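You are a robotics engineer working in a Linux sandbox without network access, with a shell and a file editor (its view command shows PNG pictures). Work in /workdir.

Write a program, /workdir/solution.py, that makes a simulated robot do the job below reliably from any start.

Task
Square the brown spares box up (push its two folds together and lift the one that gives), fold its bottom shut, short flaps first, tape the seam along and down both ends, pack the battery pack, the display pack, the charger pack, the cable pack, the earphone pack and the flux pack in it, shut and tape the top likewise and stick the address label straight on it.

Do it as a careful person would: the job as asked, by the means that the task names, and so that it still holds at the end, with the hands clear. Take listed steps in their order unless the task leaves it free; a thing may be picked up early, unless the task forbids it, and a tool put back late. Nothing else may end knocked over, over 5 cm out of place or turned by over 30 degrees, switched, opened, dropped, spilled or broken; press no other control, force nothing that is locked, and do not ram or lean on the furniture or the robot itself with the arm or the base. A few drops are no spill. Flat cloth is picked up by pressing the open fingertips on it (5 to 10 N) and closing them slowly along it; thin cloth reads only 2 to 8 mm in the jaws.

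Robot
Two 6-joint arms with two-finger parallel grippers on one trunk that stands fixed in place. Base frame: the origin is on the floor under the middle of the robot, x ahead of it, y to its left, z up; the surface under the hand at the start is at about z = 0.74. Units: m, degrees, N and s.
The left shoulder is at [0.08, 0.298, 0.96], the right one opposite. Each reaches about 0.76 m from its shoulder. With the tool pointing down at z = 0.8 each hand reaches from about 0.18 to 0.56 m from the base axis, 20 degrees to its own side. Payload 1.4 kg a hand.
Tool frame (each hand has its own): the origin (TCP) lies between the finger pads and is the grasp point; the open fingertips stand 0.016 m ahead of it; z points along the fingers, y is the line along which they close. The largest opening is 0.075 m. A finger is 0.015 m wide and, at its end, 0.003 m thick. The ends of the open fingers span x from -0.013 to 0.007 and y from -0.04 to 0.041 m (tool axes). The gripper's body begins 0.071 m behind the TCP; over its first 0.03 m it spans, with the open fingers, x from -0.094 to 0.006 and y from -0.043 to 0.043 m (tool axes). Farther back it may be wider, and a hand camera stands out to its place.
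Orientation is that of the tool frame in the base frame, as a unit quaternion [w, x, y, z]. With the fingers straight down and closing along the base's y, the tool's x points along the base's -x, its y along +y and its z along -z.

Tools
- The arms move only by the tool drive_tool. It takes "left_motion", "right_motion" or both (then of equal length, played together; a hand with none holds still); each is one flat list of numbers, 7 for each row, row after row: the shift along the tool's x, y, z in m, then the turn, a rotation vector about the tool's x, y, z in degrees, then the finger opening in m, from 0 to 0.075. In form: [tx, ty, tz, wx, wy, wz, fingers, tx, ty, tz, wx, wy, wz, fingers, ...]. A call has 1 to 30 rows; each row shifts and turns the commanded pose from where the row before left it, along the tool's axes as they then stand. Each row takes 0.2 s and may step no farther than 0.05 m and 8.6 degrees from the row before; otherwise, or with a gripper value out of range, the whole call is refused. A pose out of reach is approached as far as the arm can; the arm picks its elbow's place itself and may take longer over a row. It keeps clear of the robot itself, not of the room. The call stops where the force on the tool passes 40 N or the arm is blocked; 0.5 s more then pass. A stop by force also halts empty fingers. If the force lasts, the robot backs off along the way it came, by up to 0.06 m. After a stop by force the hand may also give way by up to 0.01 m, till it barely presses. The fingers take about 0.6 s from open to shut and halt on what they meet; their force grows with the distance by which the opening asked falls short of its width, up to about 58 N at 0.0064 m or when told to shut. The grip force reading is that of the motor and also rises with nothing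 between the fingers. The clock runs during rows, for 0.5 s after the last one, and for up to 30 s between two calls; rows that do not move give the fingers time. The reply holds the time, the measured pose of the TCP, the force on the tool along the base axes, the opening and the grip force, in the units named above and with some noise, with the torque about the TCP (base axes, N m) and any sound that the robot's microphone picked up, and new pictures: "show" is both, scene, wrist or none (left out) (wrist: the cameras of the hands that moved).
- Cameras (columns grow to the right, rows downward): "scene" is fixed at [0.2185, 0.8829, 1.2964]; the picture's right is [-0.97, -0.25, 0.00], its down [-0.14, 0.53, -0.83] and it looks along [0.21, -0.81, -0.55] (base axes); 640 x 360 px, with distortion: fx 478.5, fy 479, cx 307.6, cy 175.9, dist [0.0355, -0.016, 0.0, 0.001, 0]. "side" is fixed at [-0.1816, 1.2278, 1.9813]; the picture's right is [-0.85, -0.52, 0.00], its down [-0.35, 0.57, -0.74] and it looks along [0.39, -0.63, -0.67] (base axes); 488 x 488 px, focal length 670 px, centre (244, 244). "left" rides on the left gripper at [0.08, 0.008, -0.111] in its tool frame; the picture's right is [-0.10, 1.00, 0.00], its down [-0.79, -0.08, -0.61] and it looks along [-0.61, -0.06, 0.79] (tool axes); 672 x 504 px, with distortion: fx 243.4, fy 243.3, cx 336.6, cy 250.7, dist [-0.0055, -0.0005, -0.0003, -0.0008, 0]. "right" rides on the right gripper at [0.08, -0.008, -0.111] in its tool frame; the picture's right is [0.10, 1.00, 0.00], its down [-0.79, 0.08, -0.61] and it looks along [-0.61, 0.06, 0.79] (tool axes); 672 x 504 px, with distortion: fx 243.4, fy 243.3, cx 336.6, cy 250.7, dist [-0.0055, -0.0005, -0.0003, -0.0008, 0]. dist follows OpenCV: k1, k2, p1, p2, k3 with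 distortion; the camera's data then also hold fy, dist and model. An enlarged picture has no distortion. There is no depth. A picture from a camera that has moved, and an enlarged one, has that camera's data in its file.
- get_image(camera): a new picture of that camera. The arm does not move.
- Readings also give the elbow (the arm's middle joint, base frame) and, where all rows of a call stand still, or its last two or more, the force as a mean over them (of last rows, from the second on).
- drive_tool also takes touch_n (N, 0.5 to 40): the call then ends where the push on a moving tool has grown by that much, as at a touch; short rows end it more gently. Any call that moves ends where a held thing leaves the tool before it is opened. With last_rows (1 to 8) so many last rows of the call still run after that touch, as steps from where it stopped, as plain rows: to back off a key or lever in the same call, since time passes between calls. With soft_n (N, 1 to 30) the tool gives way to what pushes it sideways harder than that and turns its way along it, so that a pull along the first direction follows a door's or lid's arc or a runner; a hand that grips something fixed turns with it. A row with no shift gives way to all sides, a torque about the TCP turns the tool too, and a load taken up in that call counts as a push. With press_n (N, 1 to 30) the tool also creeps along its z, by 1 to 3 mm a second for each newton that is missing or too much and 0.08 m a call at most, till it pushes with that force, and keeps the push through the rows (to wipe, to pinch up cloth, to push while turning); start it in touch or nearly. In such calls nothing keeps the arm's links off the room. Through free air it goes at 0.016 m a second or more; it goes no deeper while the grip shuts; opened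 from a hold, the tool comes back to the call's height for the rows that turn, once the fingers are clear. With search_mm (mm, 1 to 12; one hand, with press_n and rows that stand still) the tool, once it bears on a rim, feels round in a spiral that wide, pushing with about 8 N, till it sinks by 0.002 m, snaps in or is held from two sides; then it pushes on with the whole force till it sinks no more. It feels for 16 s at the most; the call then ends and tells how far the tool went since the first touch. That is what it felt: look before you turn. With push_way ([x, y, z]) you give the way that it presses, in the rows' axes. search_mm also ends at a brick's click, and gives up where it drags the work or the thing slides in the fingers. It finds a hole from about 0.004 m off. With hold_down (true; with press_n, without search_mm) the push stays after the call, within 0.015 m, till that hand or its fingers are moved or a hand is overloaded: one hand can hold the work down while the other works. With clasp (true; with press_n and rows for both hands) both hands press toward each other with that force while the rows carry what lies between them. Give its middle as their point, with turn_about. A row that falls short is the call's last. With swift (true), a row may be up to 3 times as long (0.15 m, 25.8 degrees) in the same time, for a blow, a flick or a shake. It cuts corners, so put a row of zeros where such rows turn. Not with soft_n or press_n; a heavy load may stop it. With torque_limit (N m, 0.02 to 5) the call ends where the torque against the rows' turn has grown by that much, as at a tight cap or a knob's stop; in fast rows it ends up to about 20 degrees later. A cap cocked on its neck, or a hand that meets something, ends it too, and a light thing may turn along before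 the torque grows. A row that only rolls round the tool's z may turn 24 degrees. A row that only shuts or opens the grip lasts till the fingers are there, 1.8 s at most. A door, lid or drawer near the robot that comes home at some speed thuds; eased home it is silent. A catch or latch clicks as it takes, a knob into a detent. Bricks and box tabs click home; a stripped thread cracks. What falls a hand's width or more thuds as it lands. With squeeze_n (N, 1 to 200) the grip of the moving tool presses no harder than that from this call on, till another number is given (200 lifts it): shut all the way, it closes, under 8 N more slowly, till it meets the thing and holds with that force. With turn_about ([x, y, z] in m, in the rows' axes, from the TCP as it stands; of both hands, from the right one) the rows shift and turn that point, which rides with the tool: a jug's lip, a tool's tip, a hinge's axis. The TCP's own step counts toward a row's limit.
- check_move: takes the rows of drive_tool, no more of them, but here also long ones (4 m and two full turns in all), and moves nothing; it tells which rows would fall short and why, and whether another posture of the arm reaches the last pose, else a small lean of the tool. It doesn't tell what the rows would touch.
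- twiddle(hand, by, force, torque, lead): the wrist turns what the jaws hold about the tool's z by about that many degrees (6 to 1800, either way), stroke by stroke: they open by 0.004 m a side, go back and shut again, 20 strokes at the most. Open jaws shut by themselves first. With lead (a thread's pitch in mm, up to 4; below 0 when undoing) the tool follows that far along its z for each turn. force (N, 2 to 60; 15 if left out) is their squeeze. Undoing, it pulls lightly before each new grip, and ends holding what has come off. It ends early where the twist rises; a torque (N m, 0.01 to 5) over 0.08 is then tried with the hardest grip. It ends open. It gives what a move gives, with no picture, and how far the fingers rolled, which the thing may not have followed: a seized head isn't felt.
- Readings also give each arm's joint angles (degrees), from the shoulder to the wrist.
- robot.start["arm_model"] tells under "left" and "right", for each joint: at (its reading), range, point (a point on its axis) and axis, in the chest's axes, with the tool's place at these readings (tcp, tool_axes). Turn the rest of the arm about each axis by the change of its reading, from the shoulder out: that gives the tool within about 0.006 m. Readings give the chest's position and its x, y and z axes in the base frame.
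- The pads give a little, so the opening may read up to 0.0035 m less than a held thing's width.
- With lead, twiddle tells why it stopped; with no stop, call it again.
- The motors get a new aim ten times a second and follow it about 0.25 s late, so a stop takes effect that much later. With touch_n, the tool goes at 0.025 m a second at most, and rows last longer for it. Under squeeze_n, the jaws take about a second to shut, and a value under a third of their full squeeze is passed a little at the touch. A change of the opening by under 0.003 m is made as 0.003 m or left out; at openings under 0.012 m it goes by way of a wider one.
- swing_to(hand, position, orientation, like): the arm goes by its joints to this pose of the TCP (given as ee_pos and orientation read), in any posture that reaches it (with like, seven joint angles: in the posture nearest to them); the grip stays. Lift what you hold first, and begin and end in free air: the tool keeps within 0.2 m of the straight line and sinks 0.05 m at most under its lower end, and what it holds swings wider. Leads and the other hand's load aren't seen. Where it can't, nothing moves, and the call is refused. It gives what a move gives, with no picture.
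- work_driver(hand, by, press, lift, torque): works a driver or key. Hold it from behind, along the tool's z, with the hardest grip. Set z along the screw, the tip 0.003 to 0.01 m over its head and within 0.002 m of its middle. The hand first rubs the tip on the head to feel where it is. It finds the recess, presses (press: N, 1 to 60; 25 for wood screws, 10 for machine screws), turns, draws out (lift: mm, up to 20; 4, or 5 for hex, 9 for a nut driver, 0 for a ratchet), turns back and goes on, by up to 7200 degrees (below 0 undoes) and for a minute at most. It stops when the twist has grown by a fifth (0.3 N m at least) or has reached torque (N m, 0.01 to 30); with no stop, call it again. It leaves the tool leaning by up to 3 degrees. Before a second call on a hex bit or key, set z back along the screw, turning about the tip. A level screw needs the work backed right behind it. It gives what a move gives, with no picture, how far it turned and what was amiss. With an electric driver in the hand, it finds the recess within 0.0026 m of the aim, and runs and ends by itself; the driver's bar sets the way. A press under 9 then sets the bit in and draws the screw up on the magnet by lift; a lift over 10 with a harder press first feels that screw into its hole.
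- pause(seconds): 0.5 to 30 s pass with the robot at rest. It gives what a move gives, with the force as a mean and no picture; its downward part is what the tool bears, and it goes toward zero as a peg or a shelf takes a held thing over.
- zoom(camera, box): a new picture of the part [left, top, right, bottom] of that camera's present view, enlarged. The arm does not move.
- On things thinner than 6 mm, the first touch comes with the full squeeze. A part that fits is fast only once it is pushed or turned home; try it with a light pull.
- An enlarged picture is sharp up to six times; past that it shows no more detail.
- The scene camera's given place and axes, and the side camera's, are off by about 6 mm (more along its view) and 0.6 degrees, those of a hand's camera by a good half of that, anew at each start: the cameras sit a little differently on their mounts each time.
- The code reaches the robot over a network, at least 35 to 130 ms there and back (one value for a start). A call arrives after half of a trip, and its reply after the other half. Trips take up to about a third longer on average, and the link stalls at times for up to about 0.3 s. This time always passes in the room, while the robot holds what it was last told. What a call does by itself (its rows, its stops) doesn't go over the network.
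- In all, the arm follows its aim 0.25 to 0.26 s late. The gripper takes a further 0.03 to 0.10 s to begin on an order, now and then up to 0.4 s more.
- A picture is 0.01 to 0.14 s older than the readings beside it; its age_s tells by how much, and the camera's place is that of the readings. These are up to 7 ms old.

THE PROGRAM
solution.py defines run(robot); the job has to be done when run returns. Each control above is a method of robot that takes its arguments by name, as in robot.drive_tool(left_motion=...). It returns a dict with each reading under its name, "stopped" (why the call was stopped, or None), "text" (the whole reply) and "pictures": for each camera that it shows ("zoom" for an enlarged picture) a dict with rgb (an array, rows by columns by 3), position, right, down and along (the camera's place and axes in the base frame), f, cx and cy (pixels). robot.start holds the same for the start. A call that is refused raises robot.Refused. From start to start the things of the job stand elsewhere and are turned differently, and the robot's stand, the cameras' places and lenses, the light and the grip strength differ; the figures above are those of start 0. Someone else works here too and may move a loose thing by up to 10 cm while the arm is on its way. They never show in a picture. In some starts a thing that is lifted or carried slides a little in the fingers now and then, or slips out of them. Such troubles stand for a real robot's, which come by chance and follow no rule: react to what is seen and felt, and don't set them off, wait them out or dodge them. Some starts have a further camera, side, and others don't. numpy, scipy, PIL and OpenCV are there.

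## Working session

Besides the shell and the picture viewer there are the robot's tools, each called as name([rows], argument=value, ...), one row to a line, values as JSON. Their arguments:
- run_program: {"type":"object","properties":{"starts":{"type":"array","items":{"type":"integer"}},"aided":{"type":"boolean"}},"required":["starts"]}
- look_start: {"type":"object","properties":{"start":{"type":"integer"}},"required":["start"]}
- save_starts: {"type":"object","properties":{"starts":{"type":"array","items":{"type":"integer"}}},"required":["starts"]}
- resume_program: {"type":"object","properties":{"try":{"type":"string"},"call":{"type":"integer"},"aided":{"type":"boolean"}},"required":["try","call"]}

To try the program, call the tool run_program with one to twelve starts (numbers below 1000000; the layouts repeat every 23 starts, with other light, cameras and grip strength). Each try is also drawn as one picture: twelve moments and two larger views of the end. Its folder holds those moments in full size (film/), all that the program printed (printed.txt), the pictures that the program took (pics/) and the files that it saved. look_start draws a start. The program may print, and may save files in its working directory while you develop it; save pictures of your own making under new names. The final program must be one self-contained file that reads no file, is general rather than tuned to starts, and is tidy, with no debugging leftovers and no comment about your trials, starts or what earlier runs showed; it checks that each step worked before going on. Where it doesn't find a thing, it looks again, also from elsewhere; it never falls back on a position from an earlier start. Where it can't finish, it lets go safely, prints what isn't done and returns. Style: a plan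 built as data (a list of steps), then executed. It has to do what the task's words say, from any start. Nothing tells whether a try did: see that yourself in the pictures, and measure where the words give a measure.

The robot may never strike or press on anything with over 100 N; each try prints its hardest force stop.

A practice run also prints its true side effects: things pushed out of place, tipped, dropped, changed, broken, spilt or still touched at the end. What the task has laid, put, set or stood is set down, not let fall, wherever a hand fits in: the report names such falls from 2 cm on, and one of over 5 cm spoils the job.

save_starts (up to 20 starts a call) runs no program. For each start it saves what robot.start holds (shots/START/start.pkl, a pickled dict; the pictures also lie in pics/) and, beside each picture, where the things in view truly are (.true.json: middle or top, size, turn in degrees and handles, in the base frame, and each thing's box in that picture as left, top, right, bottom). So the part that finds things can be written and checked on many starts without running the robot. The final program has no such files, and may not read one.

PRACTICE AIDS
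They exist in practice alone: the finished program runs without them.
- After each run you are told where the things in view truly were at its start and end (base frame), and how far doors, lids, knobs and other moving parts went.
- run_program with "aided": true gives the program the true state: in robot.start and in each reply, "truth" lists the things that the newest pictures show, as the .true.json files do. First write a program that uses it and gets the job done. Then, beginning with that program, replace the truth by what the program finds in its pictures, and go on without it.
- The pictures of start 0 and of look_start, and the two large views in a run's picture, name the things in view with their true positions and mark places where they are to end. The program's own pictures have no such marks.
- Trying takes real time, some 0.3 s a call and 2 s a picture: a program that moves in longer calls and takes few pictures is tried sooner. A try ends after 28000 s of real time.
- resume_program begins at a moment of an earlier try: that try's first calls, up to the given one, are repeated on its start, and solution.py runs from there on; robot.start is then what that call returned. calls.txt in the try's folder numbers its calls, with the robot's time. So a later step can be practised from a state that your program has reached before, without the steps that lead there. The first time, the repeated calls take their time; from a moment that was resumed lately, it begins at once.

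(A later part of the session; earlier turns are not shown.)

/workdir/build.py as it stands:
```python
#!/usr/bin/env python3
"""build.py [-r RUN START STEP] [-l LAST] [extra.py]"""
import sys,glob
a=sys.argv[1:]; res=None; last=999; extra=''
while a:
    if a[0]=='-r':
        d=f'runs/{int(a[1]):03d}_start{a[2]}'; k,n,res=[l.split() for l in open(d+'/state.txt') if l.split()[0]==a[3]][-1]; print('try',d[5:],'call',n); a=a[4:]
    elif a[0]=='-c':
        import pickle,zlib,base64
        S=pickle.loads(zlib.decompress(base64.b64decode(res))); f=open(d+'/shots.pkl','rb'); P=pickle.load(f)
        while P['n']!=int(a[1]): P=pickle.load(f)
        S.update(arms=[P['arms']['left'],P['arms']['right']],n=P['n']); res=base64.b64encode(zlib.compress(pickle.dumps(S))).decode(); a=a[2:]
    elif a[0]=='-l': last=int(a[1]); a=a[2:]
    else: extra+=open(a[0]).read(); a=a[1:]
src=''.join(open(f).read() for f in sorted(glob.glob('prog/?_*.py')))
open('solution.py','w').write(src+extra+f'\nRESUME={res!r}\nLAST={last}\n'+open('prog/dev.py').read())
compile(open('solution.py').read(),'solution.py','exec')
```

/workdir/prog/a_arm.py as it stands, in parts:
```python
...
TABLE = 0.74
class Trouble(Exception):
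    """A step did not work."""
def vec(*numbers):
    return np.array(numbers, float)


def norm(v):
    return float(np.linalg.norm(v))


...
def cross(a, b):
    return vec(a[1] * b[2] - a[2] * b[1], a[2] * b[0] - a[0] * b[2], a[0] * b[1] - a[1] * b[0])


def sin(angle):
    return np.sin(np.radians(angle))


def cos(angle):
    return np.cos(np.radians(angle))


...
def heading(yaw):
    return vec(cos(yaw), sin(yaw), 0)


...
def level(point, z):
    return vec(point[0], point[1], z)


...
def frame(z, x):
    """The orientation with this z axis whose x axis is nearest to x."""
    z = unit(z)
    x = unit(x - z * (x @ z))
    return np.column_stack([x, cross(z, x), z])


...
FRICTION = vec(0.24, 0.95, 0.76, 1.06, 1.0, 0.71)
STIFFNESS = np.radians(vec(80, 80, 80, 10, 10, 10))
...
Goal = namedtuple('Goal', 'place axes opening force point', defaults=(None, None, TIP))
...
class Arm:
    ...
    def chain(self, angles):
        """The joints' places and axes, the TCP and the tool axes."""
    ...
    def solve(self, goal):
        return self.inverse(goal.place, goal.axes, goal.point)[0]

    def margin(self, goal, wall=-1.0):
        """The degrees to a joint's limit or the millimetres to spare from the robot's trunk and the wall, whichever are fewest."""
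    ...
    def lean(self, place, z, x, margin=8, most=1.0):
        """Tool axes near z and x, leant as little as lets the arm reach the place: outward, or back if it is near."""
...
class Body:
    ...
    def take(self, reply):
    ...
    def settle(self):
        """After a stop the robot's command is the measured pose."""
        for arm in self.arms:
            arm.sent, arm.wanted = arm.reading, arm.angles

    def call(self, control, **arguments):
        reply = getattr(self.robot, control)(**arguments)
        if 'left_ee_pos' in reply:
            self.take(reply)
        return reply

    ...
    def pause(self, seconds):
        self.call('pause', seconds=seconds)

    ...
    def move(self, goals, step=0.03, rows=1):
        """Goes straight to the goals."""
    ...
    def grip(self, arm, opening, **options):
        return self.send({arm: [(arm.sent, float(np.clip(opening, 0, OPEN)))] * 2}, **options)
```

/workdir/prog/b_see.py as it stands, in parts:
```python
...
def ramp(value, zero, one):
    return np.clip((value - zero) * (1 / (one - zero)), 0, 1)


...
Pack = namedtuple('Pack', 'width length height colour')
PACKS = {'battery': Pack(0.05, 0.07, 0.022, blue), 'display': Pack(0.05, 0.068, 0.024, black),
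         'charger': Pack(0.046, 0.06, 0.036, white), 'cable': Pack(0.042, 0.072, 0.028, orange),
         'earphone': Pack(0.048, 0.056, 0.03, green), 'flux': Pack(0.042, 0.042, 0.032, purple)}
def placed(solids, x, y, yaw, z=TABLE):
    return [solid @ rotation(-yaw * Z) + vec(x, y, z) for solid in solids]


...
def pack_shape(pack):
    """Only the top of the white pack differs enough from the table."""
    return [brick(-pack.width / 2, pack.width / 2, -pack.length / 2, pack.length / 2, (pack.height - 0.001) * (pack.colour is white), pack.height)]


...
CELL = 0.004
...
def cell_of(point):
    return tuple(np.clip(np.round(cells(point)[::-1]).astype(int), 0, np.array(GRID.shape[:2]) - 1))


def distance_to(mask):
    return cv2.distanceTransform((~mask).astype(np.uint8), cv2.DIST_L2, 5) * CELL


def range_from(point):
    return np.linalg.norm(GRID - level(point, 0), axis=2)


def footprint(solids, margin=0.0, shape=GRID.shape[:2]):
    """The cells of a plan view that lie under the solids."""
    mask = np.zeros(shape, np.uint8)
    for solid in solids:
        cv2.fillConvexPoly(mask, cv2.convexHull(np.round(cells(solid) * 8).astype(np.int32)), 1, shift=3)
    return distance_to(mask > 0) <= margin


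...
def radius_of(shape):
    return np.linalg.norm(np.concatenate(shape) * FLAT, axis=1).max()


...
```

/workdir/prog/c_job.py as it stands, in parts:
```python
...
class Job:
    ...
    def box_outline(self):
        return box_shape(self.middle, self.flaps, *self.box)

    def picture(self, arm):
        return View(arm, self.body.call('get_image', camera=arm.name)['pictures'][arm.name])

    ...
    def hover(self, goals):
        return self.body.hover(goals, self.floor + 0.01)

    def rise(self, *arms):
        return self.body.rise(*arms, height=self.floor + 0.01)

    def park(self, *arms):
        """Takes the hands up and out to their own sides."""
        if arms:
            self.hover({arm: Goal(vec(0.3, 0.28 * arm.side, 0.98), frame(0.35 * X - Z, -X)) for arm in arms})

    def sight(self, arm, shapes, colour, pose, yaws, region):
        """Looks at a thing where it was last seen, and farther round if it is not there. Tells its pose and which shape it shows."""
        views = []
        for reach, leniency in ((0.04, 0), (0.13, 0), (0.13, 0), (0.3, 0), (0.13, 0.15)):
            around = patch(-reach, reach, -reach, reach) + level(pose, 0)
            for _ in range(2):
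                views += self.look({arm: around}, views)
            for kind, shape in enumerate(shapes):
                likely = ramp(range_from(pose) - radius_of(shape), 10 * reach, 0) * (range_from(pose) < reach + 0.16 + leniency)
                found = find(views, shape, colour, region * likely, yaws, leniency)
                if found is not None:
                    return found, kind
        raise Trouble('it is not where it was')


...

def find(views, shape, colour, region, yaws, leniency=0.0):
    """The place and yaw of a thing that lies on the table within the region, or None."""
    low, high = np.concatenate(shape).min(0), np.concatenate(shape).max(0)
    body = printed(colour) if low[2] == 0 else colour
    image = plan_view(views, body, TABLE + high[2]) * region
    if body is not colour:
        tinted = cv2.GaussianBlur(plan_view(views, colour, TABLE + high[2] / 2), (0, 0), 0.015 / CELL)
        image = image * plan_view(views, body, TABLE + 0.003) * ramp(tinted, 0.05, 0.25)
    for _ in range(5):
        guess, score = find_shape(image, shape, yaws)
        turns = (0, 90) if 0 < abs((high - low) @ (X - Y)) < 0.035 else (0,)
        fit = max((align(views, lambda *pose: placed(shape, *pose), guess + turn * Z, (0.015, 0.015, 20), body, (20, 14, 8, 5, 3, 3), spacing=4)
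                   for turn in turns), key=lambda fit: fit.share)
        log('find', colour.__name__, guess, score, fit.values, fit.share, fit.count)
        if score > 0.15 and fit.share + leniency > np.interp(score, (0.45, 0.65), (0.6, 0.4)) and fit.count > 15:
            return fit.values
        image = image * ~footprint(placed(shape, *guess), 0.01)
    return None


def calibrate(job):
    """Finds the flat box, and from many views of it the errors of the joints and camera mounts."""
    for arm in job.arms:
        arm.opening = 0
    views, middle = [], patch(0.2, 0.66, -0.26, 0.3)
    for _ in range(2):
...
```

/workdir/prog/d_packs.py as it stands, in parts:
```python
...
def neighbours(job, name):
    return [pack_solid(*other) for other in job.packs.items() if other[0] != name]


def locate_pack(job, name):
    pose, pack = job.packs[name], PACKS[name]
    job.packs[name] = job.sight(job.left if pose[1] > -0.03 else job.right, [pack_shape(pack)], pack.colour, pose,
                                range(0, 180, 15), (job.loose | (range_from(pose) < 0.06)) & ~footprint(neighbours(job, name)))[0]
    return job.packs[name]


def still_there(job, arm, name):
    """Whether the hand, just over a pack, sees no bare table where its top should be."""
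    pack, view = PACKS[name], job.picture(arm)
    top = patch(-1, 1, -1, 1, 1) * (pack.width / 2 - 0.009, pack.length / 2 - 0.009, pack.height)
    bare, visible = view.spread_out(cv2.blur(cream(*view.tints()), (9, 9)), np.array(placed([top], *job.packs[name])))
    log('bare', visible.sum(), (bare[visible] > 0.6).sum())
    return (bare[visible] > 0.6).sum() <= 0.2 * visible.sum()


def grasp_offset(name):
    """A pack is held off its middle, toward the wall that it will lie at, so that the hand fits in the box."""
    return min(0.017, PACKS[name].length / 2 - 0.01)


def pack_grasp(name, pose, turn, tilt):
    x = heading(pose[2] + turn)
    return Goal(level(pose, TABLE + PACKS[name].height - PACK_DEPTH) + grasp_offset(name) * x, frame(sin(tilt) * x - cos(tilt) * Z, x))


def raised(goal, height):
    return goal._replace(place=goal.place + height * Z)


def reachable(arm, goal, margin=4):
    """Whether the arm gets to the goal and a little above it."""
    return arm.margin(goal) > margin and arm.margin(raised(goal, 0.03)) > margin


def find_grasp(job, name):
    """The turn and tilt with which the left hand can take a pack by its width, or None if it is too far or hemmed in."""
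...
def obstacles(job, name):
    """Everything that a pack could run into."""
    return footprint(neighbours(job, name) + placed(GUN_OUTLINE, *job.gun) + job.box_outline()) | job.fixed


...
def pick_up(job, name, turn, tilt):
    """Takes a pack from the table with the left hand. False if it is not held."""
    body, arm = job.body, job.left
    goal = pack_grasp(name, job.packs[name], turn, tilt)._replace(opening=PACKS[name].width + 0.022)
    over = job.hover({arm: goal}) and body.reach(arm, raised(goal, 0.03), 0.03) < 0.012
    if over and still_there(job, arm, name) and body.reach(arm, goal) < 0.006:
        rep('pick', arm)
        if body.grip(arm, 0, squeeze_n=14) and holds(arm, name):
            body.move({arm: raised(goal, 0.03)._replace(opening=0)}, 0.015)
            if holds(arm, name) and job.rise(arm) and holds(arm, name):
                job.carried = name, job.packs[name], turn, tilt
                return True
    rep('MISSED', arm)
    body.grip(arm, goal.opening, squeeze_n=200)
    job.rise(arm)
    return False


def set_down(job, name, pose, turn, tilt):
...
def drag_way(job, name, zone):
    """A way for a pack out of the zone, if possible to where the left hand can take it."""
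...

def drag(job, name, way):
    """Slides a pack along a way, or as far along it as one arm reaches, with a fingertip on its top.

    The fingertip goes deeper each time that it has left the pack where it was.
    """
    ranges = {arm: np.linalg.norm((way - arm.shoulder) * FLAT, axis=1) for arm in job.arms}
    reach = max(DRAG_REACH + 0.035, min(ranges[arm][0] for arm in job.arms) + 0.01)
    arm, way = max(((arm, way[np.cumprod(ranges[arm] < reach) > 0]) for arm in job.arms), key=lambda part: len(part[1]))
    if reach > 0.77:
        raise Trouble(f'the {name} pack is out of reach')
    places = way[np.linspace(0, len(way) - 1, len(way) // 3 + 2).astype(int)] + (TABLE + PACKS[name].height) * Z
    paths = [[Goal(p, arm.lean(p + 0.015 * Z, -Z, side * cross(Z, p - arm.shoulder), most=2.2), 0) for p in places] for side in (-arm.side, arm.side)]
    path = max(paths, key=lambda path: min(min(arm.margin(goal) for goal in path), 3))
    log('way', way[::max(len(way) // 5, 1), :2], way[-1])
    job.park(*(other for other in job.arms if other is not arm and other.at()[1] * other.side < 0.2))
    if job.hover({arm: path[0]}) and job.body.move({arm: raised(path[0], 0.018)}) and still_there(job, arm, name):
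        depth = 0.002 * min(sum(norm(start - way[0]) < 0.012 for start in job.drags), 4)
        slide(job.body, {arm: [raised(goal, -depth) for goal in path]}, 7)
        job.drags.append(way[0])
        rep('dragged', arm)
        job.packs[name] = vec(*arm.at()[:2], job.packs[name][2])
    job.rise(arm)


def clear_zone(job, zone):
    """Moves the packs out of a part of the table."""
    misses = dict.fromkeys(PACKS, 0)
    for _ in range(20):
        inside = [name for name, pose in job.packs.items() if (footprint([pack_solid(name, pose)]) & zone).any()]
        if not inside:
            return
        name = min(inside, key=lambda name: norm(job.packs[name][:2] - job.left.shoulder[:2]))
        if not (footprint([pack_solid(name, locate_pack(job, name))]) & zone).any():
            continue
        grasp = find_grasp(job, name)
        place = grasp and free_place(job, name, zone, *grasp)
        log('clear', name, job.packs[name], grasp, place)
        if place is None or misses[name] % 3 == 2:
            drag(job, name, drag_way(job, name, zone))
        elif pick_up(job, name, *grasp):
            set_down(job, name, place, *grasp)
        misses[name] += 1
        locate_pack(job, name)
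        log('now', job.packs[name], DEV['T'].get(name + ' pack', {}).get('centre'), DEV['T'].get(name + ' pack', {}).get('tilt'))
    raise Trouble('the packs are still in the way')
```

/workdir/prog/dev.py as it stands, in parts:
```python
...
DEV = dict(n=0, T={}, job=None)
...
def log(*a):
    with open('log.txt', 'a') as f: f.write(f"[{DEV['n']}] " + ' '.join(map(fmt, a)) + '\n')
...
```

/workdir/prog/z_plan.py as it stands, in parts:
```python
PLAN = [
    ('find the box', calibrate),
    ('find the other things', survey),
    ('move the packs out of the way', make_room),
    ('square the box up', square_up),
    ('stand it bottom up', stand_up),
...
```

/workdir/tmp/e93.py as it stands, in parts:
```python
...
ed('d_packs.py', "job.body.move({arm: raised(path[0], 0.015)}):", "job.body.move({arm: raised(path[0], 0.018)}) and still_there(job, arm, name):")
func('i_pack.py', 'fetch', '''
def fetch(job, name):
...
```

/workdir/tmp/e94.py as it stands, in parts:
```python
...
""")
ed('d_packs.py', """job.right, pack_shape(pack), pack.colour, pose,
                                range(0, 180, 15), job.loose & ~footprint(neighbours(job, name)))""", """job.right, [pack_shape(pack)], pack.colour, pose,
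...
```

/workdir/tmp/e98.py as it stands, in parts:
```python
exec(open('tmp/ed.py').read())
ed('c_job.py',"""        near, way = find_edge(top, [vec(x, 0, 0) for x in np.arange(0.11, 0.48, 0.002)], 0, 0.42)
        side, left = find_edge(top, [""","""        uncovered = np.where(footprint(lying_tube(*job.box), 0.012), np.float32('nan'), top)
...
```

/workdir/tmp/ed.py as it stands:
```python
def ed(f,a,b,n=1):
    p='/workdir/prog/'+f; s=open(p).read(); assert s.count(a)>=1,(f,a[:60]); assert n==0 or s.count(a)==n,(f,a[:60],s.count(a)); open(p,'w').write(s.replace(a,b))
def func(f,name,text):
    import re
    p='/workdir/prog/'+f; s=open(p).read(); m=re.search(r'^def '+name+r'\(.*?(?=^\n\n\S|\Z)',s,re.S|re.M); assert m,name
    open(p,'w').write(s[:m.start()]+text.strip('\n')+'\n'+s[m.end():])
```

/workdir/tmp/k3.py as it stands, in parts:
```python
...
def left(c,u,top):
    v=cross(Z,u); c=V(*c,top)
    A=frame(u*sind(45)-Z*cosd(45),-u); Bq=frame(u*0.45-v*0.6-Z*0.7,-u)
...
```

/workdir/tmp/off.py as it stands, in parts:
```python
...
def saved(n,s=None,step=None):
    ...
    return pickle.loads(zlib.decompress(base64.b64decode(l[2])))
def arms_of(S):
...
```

```bash
cd /workdir && cp -r prog tmp/prog_v5 && cat > tmp/e99.py <<'EOF'
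exec(open('tmp/ed.py').read())
ed('c_job.py',"""            for kind, shape in enumerate(shapes):
                likely = ramp(range_from(pose) - radius_of(shape), 10 * reach, 0) * (range_from(pose) < reach + 0.16 + leniency)
                found = find(views, shape, colour, region * likely, yaws, leniency)
                if found is not None:
                    return found, kind
        raise""","""            found, share = None, -1
            for kind, shape in enumerate(shapes):
                likely = ramp(range_from(pose) - radius_of(shape), 10 * reach, 0) * (range_from(pose) < reach + 0.16 + leniency)
                fit = match(views, shape, colour, region * likely, yaws, leniency)
                if fit and fit.share > share + 0.15:
                    found, share = (fit.values, kind), fit.share
            if found:
                return found
        raise""")
ed('c_job.py','''def find(views, shape, colour, region, yaws, leniency=0.0):
    """The place and yaw of a thing that lies on the table within the region, or None."""''','''def match(views, shape, colour, region, yaws, leniency=0.0):
    """The fit of a thing that lies on the table within the region, or None."""''')
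ed('c_job.py','''            return fit.values
        image = image * ~footprint(placed(shape, *guess), 0.01)
    return None
''','''            return fit
        image = image * ~footprint(placed(shape, *guess), 0.01)
    return None


def find(*arguments):
    """The place and yaw of a match, or None."""
    fit = match(*arguments)
    return fit and fit.values
''')
func('d_packs.py','locate_pack','''
def stances(pack):
    """A pack lying flat, standing on an end and standing on a side. Standing, it is thin along its x."""
    width, length, height, colour = pack
    return [pack, Pack(height, width, length, colour), Pack(height, length, width, colour)]


def locate_pack(job, name):
    """Finds a pack, and tips it flat if it has come to stand on an end or a side."""
    packs = stances(PACKS[name])
    for _ in range(5):
        pose = job.packs[name]
        region = (job.loose | (range_from(pose) < 0.06)) & ~footprint(neighbours(job, name))
        job.packs[name], kind = job.sight(job.left if pose[1] > -0.03 else job.right, [pack_shape(pack) for pack in packs],
                                          PACKS[name].colour, pose, range(0, 180, 15), region)
        log('stance', name, kind, job.packs[name], [DEV['T'].get(name + ' pack', {}).get(k) for k in ('centre', 'tilt', 'yaw')])
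        if kind == 0:
            return job.packs[name]
        topple(job, name, packs[kind])
    raise Trouble(f'the {name} pack does not lie flat')


def topple(job, name, pack):
    """Draws the top of a standing pack toward the side where there is more room."""
    pose, room = job.packs[name], distance_to(obstacles(job, name))
    ways = [level(pose, 0) + np.outer(np.arange(0.004, pack.height, CELL), heading(pose[2] + turn)) for turn in (0, 180)]
    drag(job, name, pack, max(ways, key=lambda way: 3 * min(room[cell_of(way[-1])], 0.06) - norm(way[-1] - job.left.shoulder)))
''')
ed('d_packs.py','''def still_there(job, arm, name):
    """Whether the hand, just over a pack, sees no bare table where its top should be."""
    pack, view = PACKS[name], job.picture(arm)
''','''def still_there(job, arm, pack, pose):
    """Whether the hand, just over a pack, sees no bare table where its top should be."""
    view = job.picture(arm)
''')
ed('d_packs.py',"np.array(placed([top], *job.packs[name])))","np.array(placed([top], *pose)))")
ed('d_packs.py',"if over and still_there(job, arm, name) and","if over and still_there(job, arm, PACKS[name], job.packs[name]) and")
ed('d_packs.py',"def drag(job, name, way):","def drag(job, name, pack, way):")
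ed('d_packs.py',"(TABLE + PACKS[name].height) * Z","(TABLE + pack.height) * Z")
ed('d_packs.py',"0.018)}) and still_there(job, arm, name):","0.018)}) and still_there(job, arm, pack, job.packs[name]):")
ed('d_packs.py',"drag(job, name, drag_way(job, name, zone))","drag(job, name, PACKS[name], drag_way(job, name, zone))")
ed('i_pack.py',"drag(job, name, drag_way(job, name, zone))","drag(job, name, PACKS[name], drag_way(job, name, zone))")
EOF
python3 tmp/e99.py
cat > tmp/x148.py <<'EOF'

def staged(job):
    job.body.take(job.body.robot.pause(seconds=0.5)); job.body.settle()
    for arm in job.arms: arm.opening = arm.width
    job.body.call('get_image', camera='scene')
    for name in PACKS:
        t = DEV['T'].get(name + ' pack')
        if t: job.packs[name] = vec(*t['centre'][:2], t['yaw']); log(name, t['centre'], t['yaw'], t['tilt'])
    locate_pack(job, 'charger')
    job.park(job.left)
PLAN[2] = ('staged', staged)
EOF
./build.py -r 109 148 2 -l 3 tmp/x148.py
```

```text
try 109_start148 call 48
```

resume_program(try="108_start148", call=94, aided=true)

```text
start 148: the program ran to its end; ended at 222 s after 33 calls; force stops 1, the hardest at 40 N; side effects: none; picture: runs/110_start148/film.png
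truly, at the start (base frame, m): brown spares box middle [0.411, 0.144, 0.742], turned -104.0 degrees; battery pack middle [0.229, 0.284, 0.751], turned 7.0 degrees; brown spares box inside top [0.37, 0.154, 0.818], turned -104.0 degrees; display pack middle [0.28, 0.389, 0.752], turned 90.0 degrees; charger pack middle [0.607, 0.253, 0.758], turned -81.0 degrees; cable pack middle [0.294, 0.489, 0.754], turned 71.0 degrees; earphone pack middle [0.559, 0.38, 0.755], turned 134.0 degrees; flux pack middle [0.423, 0.327, 0.756], turned -124.0 degrees; address label middle [0.483, -0.401, 0.815], turned -95.0 degrees; brown spares box back bottom flap middle [0.291, 0.02, 0.751], turned to 0.0 degrees (shut 90.0, open 0.0); brown spares box back wall middle [0.375, -0.001, 0.751], turned to 178.0 degrees (shut 90.0, open 0.0); brown spares box front bottom flap middle [0.327, 0.165, 0.742], turned to 0.0 degrees (shut 90.0, open 0.0); brown spares box left bottom flap middle [0.34, 0.198, 0.748], turned to 0.0 degrees (shut 90.0, open 0.0); brown spares box back top flap middle [0.459, -0.022, 0.751], turned to 0.0 degrees (shut 90.0, open 0.0); brown spares box left wall middle [0.42, 0.178, 0.748], turned to 2.0 degrees (shut 90.0, open 0.0); brown spares box front top flap middle [0.495, 0.123, 0.742], turned to 0.0 degrees (shut 90.0, open 0.0)
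truly, at the end (base frame, m): brown spares box middle [0.411, 0.144, 0.742], turned -104.0 degrees; battery pack middle [0.229, 0.284, 0.751], turned 7.0 degrees; brown spares box inside top [0.37, 0.154, 0.818], turned -104.0 degrees; display pack middle [0.28, 0.389, 0.752], turned 90.0 degrees; charger pack middle [0.46, 0.321, 0.758], turned -67.0 degrees; cable pack middle [0.294, 0.489, 0.754], turned 71.0 degrees; earphone pack middle [0.559, 0.379, 0.755], turned 134.0 degrees; flux pack middle [0.385, 0.424, 0.756], turned -9.0 degrees; address label middle [0.483, -0.401, 0.815], turned -95.0 degrees; red tape gun middle [0.384, -0.238, 0.769], turned -2.0 degrees; brown spares box left bottom flap middle [0.34, 0.198, 0.748], turned to 0.0 degrees (shut 90.0, open 0.0); brown spares box front bottom flap middle [0.327, 0.165, 0.742], turned to 0.0 degrees (shut 90.0, open 0.0); brown spares box left wall middle [0.42, 0.178, 0.748], turned to 2.0 degrees (shut 90.0, open 0.0); label feeder middle [0.509, -0.403, 0.777], turned -95.0 degrees; brown spares box right top flap middle [0.446, -0.055, 0.744], turned to -0.0 degrees (shut 90.0, open 0.0); brown spares box left top flap middle [0.5, 0.158, 0.748], turned to 0.0 degrees (shut 90.0, open 0.0)
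truly, parts that move: brown spares box back bottom flap turns from 90 (shut) to 0 (open) degrees: 0 at the start, 0 to 0 on the way, 0 at the end; brown spares box back wall turns from 90 (shut) to 0 (open) degrees: 178 at the start, 178 to 178 on the way, 178 at the end; brown spares box front bottom flap turns from 90 (shut) to 0 (open) degrees: 0 at the start, 0 to 0 on the way, 0 at the end; brown spares box left bottom flap turns from 90 (shut) to 0 (open) degrees: 0 at the start, 0 to 0 on the way, 0 at the end; brown spares box back top flap turns from 90 (shut) to 0 (open) degrees: 0 at the start, 0 to 0 on the way, 0 at the end; brown spares box left wall turns from 90 (shut) to 0 (open) degrees: 2 at the start, 2 to 2 on the way, 2 at the end; brown spares box front top flap turns from 90 (shut) to 0 (open) degrees: 0 at the start, 0 to 0 on the way, 0 at the end; brown spares box left top flap turns from 90 (shut) to 0 (open) degrees: 0 at the start, 0 to 0 on the way, 0 at the end
The box is packed, taped and labelled.
```

```bash
cd /workdir && cut -c1-200 runs/110_start148/log.txt | head -70; ls runs/110_start148/pics | grep png | tr '\n' ' '
```

```text
[48] ==== 2 staged  clock 77.6
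[49] battery (0.229 0.284 0.751) 7 0
[49] display (0.28 0.389 0.752) 90 0
[49] charger (0.492 0.338 0.77) -54 90
[49] cable (0.294 0.489 0.754) 71 0
[49] earphone (0.559 0.379 0.755) 134 0
[49] flux (0.385 0.424 0.756) -9 0
[53] find white [0.5 0.352 120] 0.4527 [0.5026 0.3524 126.6] 0.2476 26
[53] find white [0.508 0.496 135] 0.2683 [0.5076 0.4968 132.4] 0.2593 7
[53] find white [0.36 0.456 135] 0.2144 [0.3669 0.46 128.5] 0.1739 16
[53] find white [0.596 0.196 45] 0.1365 [0.597 0.195 135.8] 0.02564 1
[53] find white [0.436 0.396 15] 0.1141 [0.4388 0.4041 101.4] 0.08889 8
[53] find white [0.488 0.34 45] 0.8491 [0.4869 0.3384 36.54] 0.8526 81
[53] find white [0.492 0.344 45] 0.5513 [0.494 0.3406 36.57] 0.2342 26
[53] find white [0.348 0.452 165] 0.3604 [0.3486 0.4431 262.3] 0.1948 15
[53] find white [0.492 0.472 135] 0.2886 [0.4948 0.4726 132.5] 0.2692 7
[53] find white [0.588 0.196 60] 0.1901 [0.5858 0.1973 58.88] 0.02632 1
[53] find white [0.524 0.368 45] 0.1392 [0.5135 0.3573 43.71] 0.303 30
[53] stance charger 1 [0.4869 0.3384 36.54] ((0.492 0.338 0.77) 90 -54)
[53] way [[0.4837 0.336] [0.4772 0.3313] [0.4708 0.3265] [0.4644 0.3218] [0.4579 0.317] [0.4515 0.3122] [0.4451 0.3075]] [0.4419 0.3051 0]
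[58] bare 5 0
[60] TEXT (stopped in row 3 (left hand): the force on the tool passed its limit at 40 N (the readings are from after the stop); the commanded pose is now the measured one)
[61] dragged l tip [0.483 0.335 0.799] e [-0 -1 1] F (-5.3 -1.8 0.9) g 0
[66] find white [0.496 0.356 45] 0.4379 [0.4938 0.3579 36.85] 0.2571 27
[66] find white [0.584 0.196 45] 0.1381 [0.5847 0.1931 48.32] 0.06818 3
[66] find white [0.504 0.492 135] 0.1183 [0.5044 0.4937 134.2] 0.2963 8
[66] find white [0.54 0.372 30] 0.05671 [0.5484 0.3793 40.84] 0.3804 35
[66] find white [0.584 0.476 135] 0.0385 [0.5857 0.4778 226.2] 0.04839 3
[66] find white [0.488 0.34 45] 0.8246 [0.4878 0.339 36.7] 0.9451 86
[66] find white [0.492 0.344 45] 0.5365 [0.5032 0.3485 126.9] 0.3333 30
[66] find white [0.576 0.192 105] 0.1742 [0.5747 0.1903 106] 0.07895 3
[66] find white [0.488 0.468 135] 0.1263 [0.4915 0.4688 134.1] 0.3077 8
[66] find white [0.52 0.364 45] 0.1145 [0.5128 0.3577 38.41] 0.4211 40
[66] find white [0.6 0.476 75] 0.1007 [0.6004 0.4841 86.66] 0.1489 7
[66] stance charger 1 [0.4878 0.339 36.7] ((0.492 0.338 0.77) 90 -53)
[66] way [[0.4846 0.3366] [0.4782 0.3319] [0.4718 0.3271] [0.4654 0.3223] [0.459 0.3175] [0.4525 0.3127] [0.4461 0.308]] [0.4429 0.3056 0]
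[70] bare 5 0
[73] dragged l tip [0.4 0.296 0.775] e [-6 -3 -3] F (2.8 1.1 -1.4) g 0
[78] find white [0.452 0.32 120] 0.8082 [0.4543 0.3226 113.1] 1 125
[78] find white [0.444 0.312 120] 0.6004 [0.4372 0.3089 203.2] 0.3571 40
[78] find white [0.3 0.344 45] 0.3768 [0.3051 0.3422 128.7] 0.194 13
[78] find white [0.336 0.436 90] 0.3628 [0.3461 0.4347 178.7] 0.52 13
[78] find white [0.368 0.384 45] 0.1564 [0.3657 0.3826 50] 0.1429 9
[78] find white [0.276 0.44 165] 0.1525 [0.2781 0.4411 162.3] 0.09091 3
[78] find white [0.448 0.316 120] 0.7436 [0.4476 0.3151 113.2] 0.5082 62
[78] stance charger 0 [0.4543 0.3226 113.1] ((0.46 0.321 0.758) 180 -67)
[80] done T: c= front=[0.411, 0.144, 0.742] yaw=-104.0 tilt=0 th=[2.0]  cpu 3.082
115_left.png 118_scene.png 120_left.png 122_left.png 128_left.png 134_left.png 137_left.png 141_left.png 148_left.png 150_left.png 
```

```bash
cd /workdir && cat > tmp/t1.py <<'EOF'
exec(open('/workdir/tmp/off.py').read())
L,R=arms_of(saved(109,148,2)); arm=L
for p in (vec(0.4837,0.336,0.8),vec(0.4419,0.305,0.8),vec(0.55,0.336,0.77),vec(0.62,0.336,0.77),vec(0.7,0.336,0.77),vec(0.78,0.336,0.77)):
  for side in (-1,1):
   for m in (8,20):
    g=Goal(p, arm.lean(p + 0.015 * Z, -Z, side * cross(Z, p - arm.shoulder), m, most=2.2), 0); q=arm.solve(g)
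    pts,lines,place,axes=arm.chain(q); J=np.hstack([np.cross(lines,place-pts),lines])  # torque = J @ wrench
    W=np.linalg.inv(J)[:3]*(FRICTION*STIFFNESS)
    worst=max(norm(W@np.array(s)) for s in product((-1,1),repeat=6))
    print(p,side,m,q.round(),round(arm.margin(g)),'lean',round(np.degrees(np.arccos(-g.axes[2,2]))),'phantom',round(worst))
EOF
python3 tmp/t1.py; grep -n "40 N" -B6 runs/103_start114/log.txt | cut -c1-200 | head -20
```

```text
[0.4837 0.336  0.8   ] -1 8 [-11.  40.  88.  52.  90.  84.] 36 lean 0 phantom 12
[0.4837 0.336  0.8   ] -1 20 [-11.  40.  88.  52.  90.  84.] 36 lean 0 phantom 12
[0.4837 0.336  0.8   ] 1 8 [  1.  40.  88.  52.  90. -84.] 32 lean 0 phantom 12
[0.4837 0.336  0.8   ] 1 20 [  1.  40.  88.  52.  90. -84.] 32 lean 0 phantom 12
[0.4419 0.305  0.8   ] -1 8 [ -7.  32. 102.  46.  90.  83.] 36 lean 0 phantom 11
[0.4419 0.305  0.8   ] -1 20 [ -7.  32. 102.  46.  90.  83.] 36 lean 0 phantom 11
[0.4419 0.305  0.8   ] 1 8 [  6.  32. 102.  46.  90. -83.] 33 lean 0 phantom 11
[0.4419 0.305  0.8   ] 1 20 [  6.  32. 102.  46.  90. -83.] 33 lean 0 phantom 11
[0.55  0.336 0.77 ] -1 8 [-9. 58. 62. 60. 90. 85.] 30 lean 0 phantom 17
[0.55  0.336 0.77 ] -1 20 [-9. 58. 62. 60. 90. 85.] 30 lean 0 phantom 17
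[0.55  0.336 0.77 ] 1 8 [  1.  58.  62.  60.  90. -85.] 30 lean 0 phantom 17
[0.55  0.336 0.77 ] 1 20 [  1.  58.  62.  60.  90. -85.] 30 lean 0 phantom 17
[0.62  0.336 0.77 ] -1 8 [-8. 68. 43. 60. 89. 85.] 11 lean 9 phantom 28
[0.62  0.336 0.77 ] -1 20 [-9. 62. 57. 48. 89. 85.] 31 lean 13 phantom 19
[0.62  0.336 0.77 ] 1 8 [  1.  68.  43.  60.  91. -85.] 11 lean 9 phantom 28
[0.62  0.336 0.77 ] 1 20 [  1.  62.  57.  48.  91. -85.] 31 lean 13 phantom 19
[0.7   0.336 0.77 ] -1 8 [-8. 71. 43. 38. 88. 86.] 12 lean 27 phantom 28
[0.7   0.336 0.77 ] -1 20 [-8. 67. 54. 29. 88. 86.] 26 lean 31 phantom 21
[0.7   0.336 0.77 ] 1 8 [  1.  71.  43.  38.  92. -86.] 12 lean 27 phantom 28
[0.7   0.336 0.77 ] 1 20 [  1.  67.  54.  29.  92. -86.] 26 lean 31 phantom 21
[0.78  0.336 0.77 ] -1 8 [-7. 79. 41. 11. 87. 87.] 9 lean 49 phantom 30
[0.78  0.336 0.77 ] -1 20 [-7. 77. 50. -0. 86. 87.] 21 lean 54 phantom 23
[0.78  0.336 0.77 ] 1 8 [  2.  79.  41.  11.  93. -87.] 9 lean 49 phantom 30
[0.78  0.336 0.77 ] 1 20 [  2.  77.  50.  -0.  94. -87.] 21 lean 54 phantom 23
34-[115] find purple [0.5 0.292 105] 0.899 [0.4999 0.2905 106.4] 1 122
35-[115] now [0.4999 0.2905 106.4] None None
36-[119] find green [0.624 -0.14 45] 0.8712 [0.6232 -0.1378 52.21] 0.8636 95
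37-[119] clear earphone [0.6232 -0.1378 52.21] None None
38-[119] way [[0.624 -0.136] [0.632 -0.112] [0.632 -0.08] [0.632 -0.048] [0.636 -0.016] [0.652 0.016]] [0.652 0.016 0]
39-[123] bare 7 0
40:[125] TEXT (stopped in row 7 (right hand): the force on the tool passed its limit at 40 N (the readings are from after the stop); the commanded pose is now the measured one)
```

```bash
cd /workdir && cat > tmp/e100.py <<'EOF'
exec(open('tmp/ed.py').read())
ed('d_packs.py',"for goal in path]}, 7)","for goal in path]}, 7 if pack is PACKS[name] else 4)")
EOF
python3 tmp/e100.py
cat > tmp/xstage.py <<'EOF'

def tr(name):
    DEV['job'].body.call('get_image', camera='scene'); t = DEV['T'].get(name + ' pack', {}); log('TRUE', name, t.get('centre'), t.get('yaw'), t.get('tilt'), DEV['n'] - t.get('n', 0))
def staged(job):
    body, arm, k = job.body, job.left, 0
    zone = footprint(job.box_outline(), 0.02)
    for name in PACKS:
        locate_pack(job, name)
        turns = [t for t in (90, -90) if reachable(arm, pack_grasp(name, job.packs[name], t, -36))]
        if not turns or find_grasp(job, name) is None: continue
        if not pick_up(job, name, turns[0], -36): continue
        pose = job.packs[name]; pack = PACKS[name]
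        gs = [(yaw, Goal(level(pose, TABLE + pack.length / 2 + grasp_offset(name) + 0.004), frame(sin(50) * heading(yaw) - cos(50) * Z, heading(yaw)))) for yaw in range(0, 360, 20)]
        gs = [g for g in gs if reachable(arm, g[1])]
        if not gs: set_down(job, name, pose, turns[0], -36); continue
        yaw, g = gs[np.random.default_rng(DEV['n']).integers(len(gs))]
        job.hover({arm: g}); body.move({arm: raised(g, 0.02)}); body.move({arm: g}, 0.008); body.grip(arm, pack.width + 0.02, squeeze_n=200); job.rise(arm); job.carried = None
        job.park(arm); tr(name); k += 1
        if (k + int(job.box[0] * 1000)) % 2 and name != 'flux':
            S = stances(pack)
            job.packs[name], kind = job.sight(arm, [pack_shape(p) for p in S], pack.colour, pose, range(0, 180, 15), job.loose & ~footprint(neighbours(job, name)))
            if kind == 1:
                pose = job.packs[name]; room = distance_to(obstacles(job, name))
                ways = [level(pose, 0) + np.outer(np.arange(0.012, 0.06, CELL), heading(pose[2] + turn)) for turn in (90, -90)]
                drag(job, name, S[1], max(ways, key=lambda w: room[cell_of(w[-1])])); job.park(arm); tr(name)
        locate_pack(job, name); job.park(arm); log('END'); tr(name)
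PLAN[2] = ('staged', staged)
EOF
./build.py -l 3 tmp/xstage.py
```

```text
(no output)
```

run_program(starts=[0,1,10,5], aided=true)

```text
start 0: the program ran to its end; ended at 409 s after 229 calls; force stops 0; side effects: none; picture: runs/111_start0/film.png
truly, at the start (base frame, m): brown spares box middle [0.38, 0.088, 0.742], turned -88.0 degrees; battery pack middle [0.638, 0.177, 0.751], turned 23.0 degrees; brown spares box inside top [0.337, 0.086, 0.818], turned -88.0 degrees; display pack middle [0.36, 0.274, 0.752], turned -154.0 degrees; charger pack middle [0.541, 0.328, 0.758], turned 38.0 degrees; cable pack middle [0.631, 0.374, 0.754], turned -170.0 degrees; earphone pack middle [0.352, 0.425, 0.755], turned 172.0 degrees; flux pack middle [0.45, 0.366, 0.756], turned -152.0 degrees; address label middle [0.606, -0.405, 0.815], turned -83.0 degrees; brown spares box back bottom flap middle [0.3, -0.066, 0.751], turned to 0.0 degrees (shut 90.0, open 0.0); brown spares box back wall middle [0.386, -0.062, 0.751], turned to 178.0 degrees (shut 90.0, open 0.0); brown spares box front bottom flap middle [0.293, 0.084, 0.742], turned to 0.0 degrees (shut 90.0, open 0.0); brown spares box left bottom flap middle [0.296, 0.119, 0.748], turned to 0.0 degrees (shut 90.0, open 0.0); brown spares box left wall middle [0.378, 0.123, 0.748], turned to 2.0 degrees (shut 90.0, open 0.0); brown spares box back top flap middle [0.472, -0.058, 0.751], turned to 0.0 degrees (shut 90.0, open 0.0); brown spares box front top flap middle [0.466, 0.091, 0.742], turned to 0.0 degrees (shut 90.0, open 0.0)
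truly, at the end (base frame, m): brown spares box middle [0.38, 0.088, 0.742], turned -88.0 degrees; battery pack middle [0.638, 0.177, 0.751], turned 23.0 degrees; brown spares box inside top [0.337, 0.086, 0.818], turned -88.0 degrees; display pack middle [0.446, 0.288, 0.752], turned -153.0 degrees; charger pack middle [0.528, 0.31, 0.758], turned -38.0 degrees; cable pack middle [0.631, 0.374, 0.754], turned -170.0 degrees; earphone pack middle [0.344, 0.457, 0.755], turned -159.0 degrees; flux pack middle [0.451, 0.354, 0.766], turned -126.0 degrees; address label middle [0.606, -0.405, 0.815], turned -83.0 degrees; red tape gun middle [0.468, -0.233, 0.769], turned 1.0 degrees; brown spares box left bottom flap middle [0.296, 0.119, 0.748], turned to 0.0 degrees (shut 90.0, open 0.0); brown spares box left wall middle [0.378, 0.123, 0.748], turned to 2.0 degrees (shut 90.0, open 0.0); brown spares box right wall middle [0.387, -0.097, 0.744], turned to 2.0 degrees (shut 90.0, open 0.0); brown spares box right bottom flap middle [0.305, -0.101, 0.744], turned to -0.0 degrees (shut 90.0, open 0.0); brown spares box right top flap middle [0.47, -0.094, 0.744], turned to -0.0 degrees (shut 90.0, open 0.0); brown spares box back wall middle [0.386, -0.062, 0.751], turned to 178.0 degrees (shut 90.0, open 0.0)
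truly, parts that move: brown spares box back bottom flap turns from 90 (shut) to 0 (open) degrees: 0 at the start, 0 to 0 on the way, 0 at the end; brown spares box back wall turns from 90 (shut) to 0 (open) degrees: 178 at the start, 178 to 178 on the way, 178 at the end; brown spares box front bottom flap turns from 90 (shut) to 0 (open) degrees: 0 at the start, 0 to 0 on the way, 0 at the end; brown spares box left bottom flap turns from 90 (shut) to 0 (open) degrees: 0 at the start, 0 to 0 on the way, 0 at the end; brown spares box left wall turns from 90 (shut) to 0 (open) degrees: 2 at the start, 2 to 2 on the way, 2 at the end; brown spares box back top flap turns from 90 (shut) to 0 (open) degrees: 0 at the start, 0 to 0 on the way, 0 at the end; brown spares box front top flap turns from 90 (shut) to 0 (open) degrees: 0 at the start, 0 to 0 on the way, 0 at the end; brown spares box left top flap turns from 90 (shut) to 0 (open) degrees: 0 at the start, 0 to 0 on the way, 0 at the end
The box is packed, taped and labelled.

start 1: the program ran to its end; ended at 392 s after 232 calls; force stops 0; side effects: none; picture: runs/111_start1/film.png
truly, at the start (base frame, m): brown spares box middle [0.335, 0.049, 0.742], turned -59.0 degrees; battery pack middle [0.255, 0.259, 0.751], turned -80.0 degrees; brown spares box inside top [0.299, 0.027, 0.818], turned -59.0 degrees; display pack middle [0.601, 0.361, 0.752], turned -164.0 degrees; charger pack middle [0.236, 0.429, 0.758], turned 9.0 degrees; cable pack middle [0.5, 0.32, 0.754], turned -74.0 degrees; earphone pack middle [0.471, 0.246, 0.755], turned 88.0 degrees; flux pack middle [0.352, 0.361, 0.756], turned 103.0 degrees; address label middle [0.488, -0.451, 0.815], turned -92.0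 degrees; brown spares box front bottom flap middle [0.261, 0.004, 0.742], turned to 0.0 degrees (shut 90.0, open 0.0); brown spares box left bottom flap middle [0.246, 0.036, 0.748], turned to 0.0 degrees (shut 90.0, open 0.0); brown spares box back bottom flap middle [0.339, -0.124, 0.751], turned to 0.0 degrees (shut 90.0, open 0.0); brown spares box left wall middle [0.317, 0.079, 0.748], turned to 2.0 degrees (shut 90.0, open 0.0); brown spares box back wall middle [0.413, -0.079, 0.751], turned to 178.0 degrees (shut 90.0, open 0.0); brown spares box left top flap middle [0.387, 0.121, 0.748], turned to 0.0 degrees (shut 90.0, open 0.0); brown spares box front top flap middle [0.409, 0.093, 0.742], turned to 0.0 degrees (shut 90.0, open 0.0)
truly, at the end (base frame, m): 
truly, parts that move: brown spares box front bottom flap turns from 90 (shut) to 0 (open) degrees: 0 at the start, 0 to 0 on the way, 0 at the end; brown spares box left bottom flap turns from 90 (shut) to 0 (open) degrees: 0 at the start, 0 to 0 on the way, 0 at the end; brown spares box back bottom flap turns from 90 (shut) to 0 (open) degrees: 0 at the start, 0 to 0 on the way, 0 at the end; brown spares box left wall turns from 90 (shut) to 0 (open) degrees: 2 at the start, 2 to 2 on the way, 2 at the end; brown spares box back wall turns from 90 (shut) to 0 (open) degrees: 178 at the start, 178 to 178 on the way, 178 at the end; brown spares box left top flap turns from 90 (shut) to 0 (open) degrees: 0 at the start, 0 to 0 on the way, 0 at the end; brown spares box front top flap turns from 90 (shut) to 0 (open) degrees: 0 at the start, 0 to 0 on the way, 0 at the end; brown spares box back top flap turns from 90 (shut) to 0 (open) degrees: 0 at the start, 0 to 0 on the way, 0 at the end
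The box is packed, taped and labelled.

start 10: the program ran to its end; ended at 486 s after 282 calls; force stops 0; side effects: none; picture: runs/111_start10/film.png
truly, at the start (base frame, m): brown spares box middle [0.411, 0.144, 0.742], turned -104.0 degrees; battery pack middle [0.229, 0.284, 0.751], turned 7.0 degrees; brown spares box inside top [0.37, 0.154, 0.818], turned -104.0 degrees; display pack middle [0.28, 0.389, 0.752], turned 90.0 degrees; charger pack middle [0.607, 0.253, 0.758], turned -81.0 degrees; cable pack middle [0.294, 0.489, 0.754], turned 71.0 degrees; earphone pack middle [0.559, 0.38, 0.755], turned 134.0 degrees; flux pack middle [0.423, 0.327, 0.756], turned -124.0 degrees; address label middle [0.483, -0.401, 0.815], turned -95.0 degrees; brown spares box back bottom flap middle [0.291, 0.02, 0.751], turned to 0.0 degrees (shut 90.0, open 0.0); brown spares box back wall middle [0.375, -0.001, 0.751], turned to 178.0 degrees (shut 90.0, open 0.0); brown spares box front bottom flap middle [0.327, 0.165, 0.742], turned to 0.0 degrees (shut 90.0, open 0.0); brown spares box left bottom flap middle [0.34, 0.198, 0.748], turned to 0.0 degrees (shut 90.0, open 0.0); brown spares box back top flap middle [0.459, -0.022, 0.751], turned to 0.0 degrees (shut 90.0, open 0.0); brown spares box left wall middle [0.42, 0.178, 0.748], turned to 2.0 degrees (shut 90.0, open 0.0); yellow scrap tray middle [0.46, 0.575, 0.752], turned -90.0 degrees
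truly, at the end (base frame, m): brown spares box middle [0.411, 0.144, 0.742], turned -104.0 degrees; battery pack middle [0.229, 0.284, 0.751], turned 7.0 degrees; brown spares box inside top [0.37, 0.154, 0.818], turned -104.0 degrees; display pack middle [0.28, 0.389, 0.752], turned 90.0 degrees; charger pack middle [0.586, 0.296, 0.758], turned -109.0 degrees; cable pack middle [0.289, 0.538, 0.754], turned -171.0 degrees; earphone pack middle [0.564, 0.427, 0.755], turned -64.0 degrees; flux pack middle [0.394, 0.373, 0.756], turned 131.0 degrees; address label middle [0.483, -0.401, 0.815], turned -95.0 degrees; red tape gun middle [0.384, -0.238, 0.769], turned -2.0 degrees; brown spares box left bottom flap middle [0.34, 0.198, 0.748], turned to 0.0 degrees (shut 90.0, open 0.0); brown spares box front bottom flap middle [0.327, 0.165, 0.742], turned to 0.0 degrees (shut 90.0, open 0.0); brown spares box left wall middle [0.42, 0.178, 0.748], turned to 2.0 degrees (shut 90.0, open 0.0); label feeder middle [0.509, -0.403, 0.777], turned -95.0 degrees; brown spares box right top flap middle [0.446, -0.055, 0.744], turned to -0.0 degrees (shut 90.0, open 0.0); brown spares box left top flap middle [0.5, 0.158, 0.748], turned to 0.0 degrees (shut 90.0, open 0.0)
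truly, parts that move: brown spares box back bottom flap turns from 90 (shut) to 0 (open) degrees: 0 at the start, 0 to 0 on the way, 0 at the end; brown spares box back wall turns from 90 (shut) to 0 (open) degrees: 178 at the start, 178 to 178 on the way, 178 at the end; brown spares box front bottom flap turns from 90 (shut) to 0 (open) degrees: 0 at the start, 0 to 0 on the way, 0 at the end; brown spares box left bottom flap turns from 90 (shut) to 0 (open) degrees: 0 at the start, 0 to 0 on the way, 0 at the end; brown spares box back top flap turns from 90 (shut) to 0 (open) degrees: 0 at the start, 0 to 0 on the way, 0 at the end; brown spares box left wall turns from 90 (shut) to 0 (open) degrees: 2 at the start, 2 to 2 on the way, 2 at the end; brown spares box right wall turns from 90 (shut) to 0 (open) degrees: 2 at the start, 2 to 2 on the way, 2 at the end; brown spares box right top flap turns from 90 (shut) to 0 (open) degrees: -0 at the start, -0 to -0 on the way, -0 at the end
The box is packed, taped and labelled.

start 5: the program ran to its end; ended at 207 s after 121 calls; force stops 0; side effects: none; picture: runs/111_start5/film.png
truly, at the start (base frame, m): brown spares box middle [0.396, 0.024, 0.742], turned -79.0 degrees; battery pack middle [0.428, 0.411, 0.751], turned 71.0 degrees; brown spares box inside top [0.355, 0.015, 0.818], turned -79.0 degrees; display pack middle [0.687, 0.363, 0.752], turned -155.0 degrees; charger pack middle [0.47, 0.286, 0.758], turned 73.0 degrees; cable pack middle [0.61, 0.091, 0.754], turned -122.0 degrees; earphone pack middle [0.365, 0.2, 0.755], turned -68.0 degrees; flux pack middle [0.662, 0.238, 0.756], turned -99.0 degrees; address label middle [0.593, -0.452, 0.815], turned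 -92.0 degrees; brown spares box front bottom flap middle [0.312, 0.007, 0.742], turned to 0.0 degrees (shut 90.0, open 0.0); brown spares box back bottom flap middle [0.341, -0.14, 0.751], turned to 0.0 degrees (shut 90.0, open 0.0); brown spares box left bottom flap middle [0.309, 0.042, 0.748], turned to 0.0 degrees (shut 90.0, open 0.0); brown spares box left wall middle [0.39, 0.058, 0.748], turned to 2.0 degrees (shut 90.0, open 0.0); brown spares box back wall middle [0.425, -0.124, 0.751], turned to 178.0 degrees (shut 90.0, open 0.0); brown spares box left top flap middle [0.47, 0.074, 0.748], turned to 0.0 degrees (shut 90.0, open 0.0); brown spares box front top flap middle [0.481, 0.04, 0.742], turned to 0.0 degrees (shut 90.0, open 0.0)
truly, at the end (base frame, m): brown spares box middle [0.396, 0.024, 0.742], turned -79.0 degrees; battery pack middle [0.455, 0.455, 0.751], turned 70.0 degrees; brown spares box inside top [0.355, 0.015, 0.818], turned -79.0 degrees; display pack middle [0.687, 0.363, 0.752], turned -155.0 degrees; charger pack middle [0.457, 0.266, 0.758], turned -38.0 degrees; cable pack middle [0.61, 0.091, 0.754], turned -122.0 degrees; earphone pack middle [0.357, 0.205, 0.755], turned -68.0 degrees; flux pack middle [0.662, 0.238, 0.756], turned -99.0 degrees; address label middle [0.593, -0.452, 0.815], turned -92.0 degrees; brown spares box left top flap middle [0.47, 0.074, 0.748], turned to 0.0 degrees (shut 90.0, open 0.0); brown spares box front top flap middle [0.481, 0.04, 0.742], turned to 0.0 degrees (shut 90.0, open 0.0); brown spares box left wall middle [0.39, 0.058, 0.748], turned to 2.0 degrees (shut 90.0, open 0.0); brown spares box back bottom flap middle [0.341, -0.14, 0.751], turned to 0.0 degrees (shut 90.0, open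 0.0); brown spares box back wall middle [0.425, -0.124, 0.751], turned to 178.0 degrees (shut 90.0, open 0.0); brown spares box left bottom flap middle [0.309, 0.042, 0.748], turned to 0.0 degrees (shut 90.0, open 0.0); red tape gun middle [0.476, -0.289, 0.769], turned -9.0 degrees
truly, parts that move: brown spares box front bottom flap turns from 90 (shut) to 0 (open) degrees: 0 at the start, 0 to 0 on the way, 0 at the end; brown spares box back bottom flap turns from 90 (shut) to 0 (open) degrees: 0 at the start, 0 to 0 on the way, 0 at the end; brown spares box left bottom flap turns from 90 (shut) to 0 (open) degrees: 0 at the start, 0 to 0 on the way, 0 at the end; brown spares box left wall turns from 90 (shut) to 0 (open) degrees: 2 at the start, 2 to 2 on the way, 2 at the end; brown spares box back wall turns from 90 (shut) to 0 (open) degrees: 178 at the start, 178 to 178 on the way, 178 at the end; brown spares box left top flap turns from 90 (shut) to 0 (open) degrees: 0 at the start, 0 to 0 on the way, 0 at the end; brown spares box front top flap turns from 90 (shut) to 0 (open) degrees: 0 at the start, 0 to 0 on the way, 0 at the end; brown spares box back top flap turns from 90 (shut) to 0 (open) degrees: 0 at the start, 0 to 0 on the way, 0 at the end
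The box is packed, taped and labelled.
```

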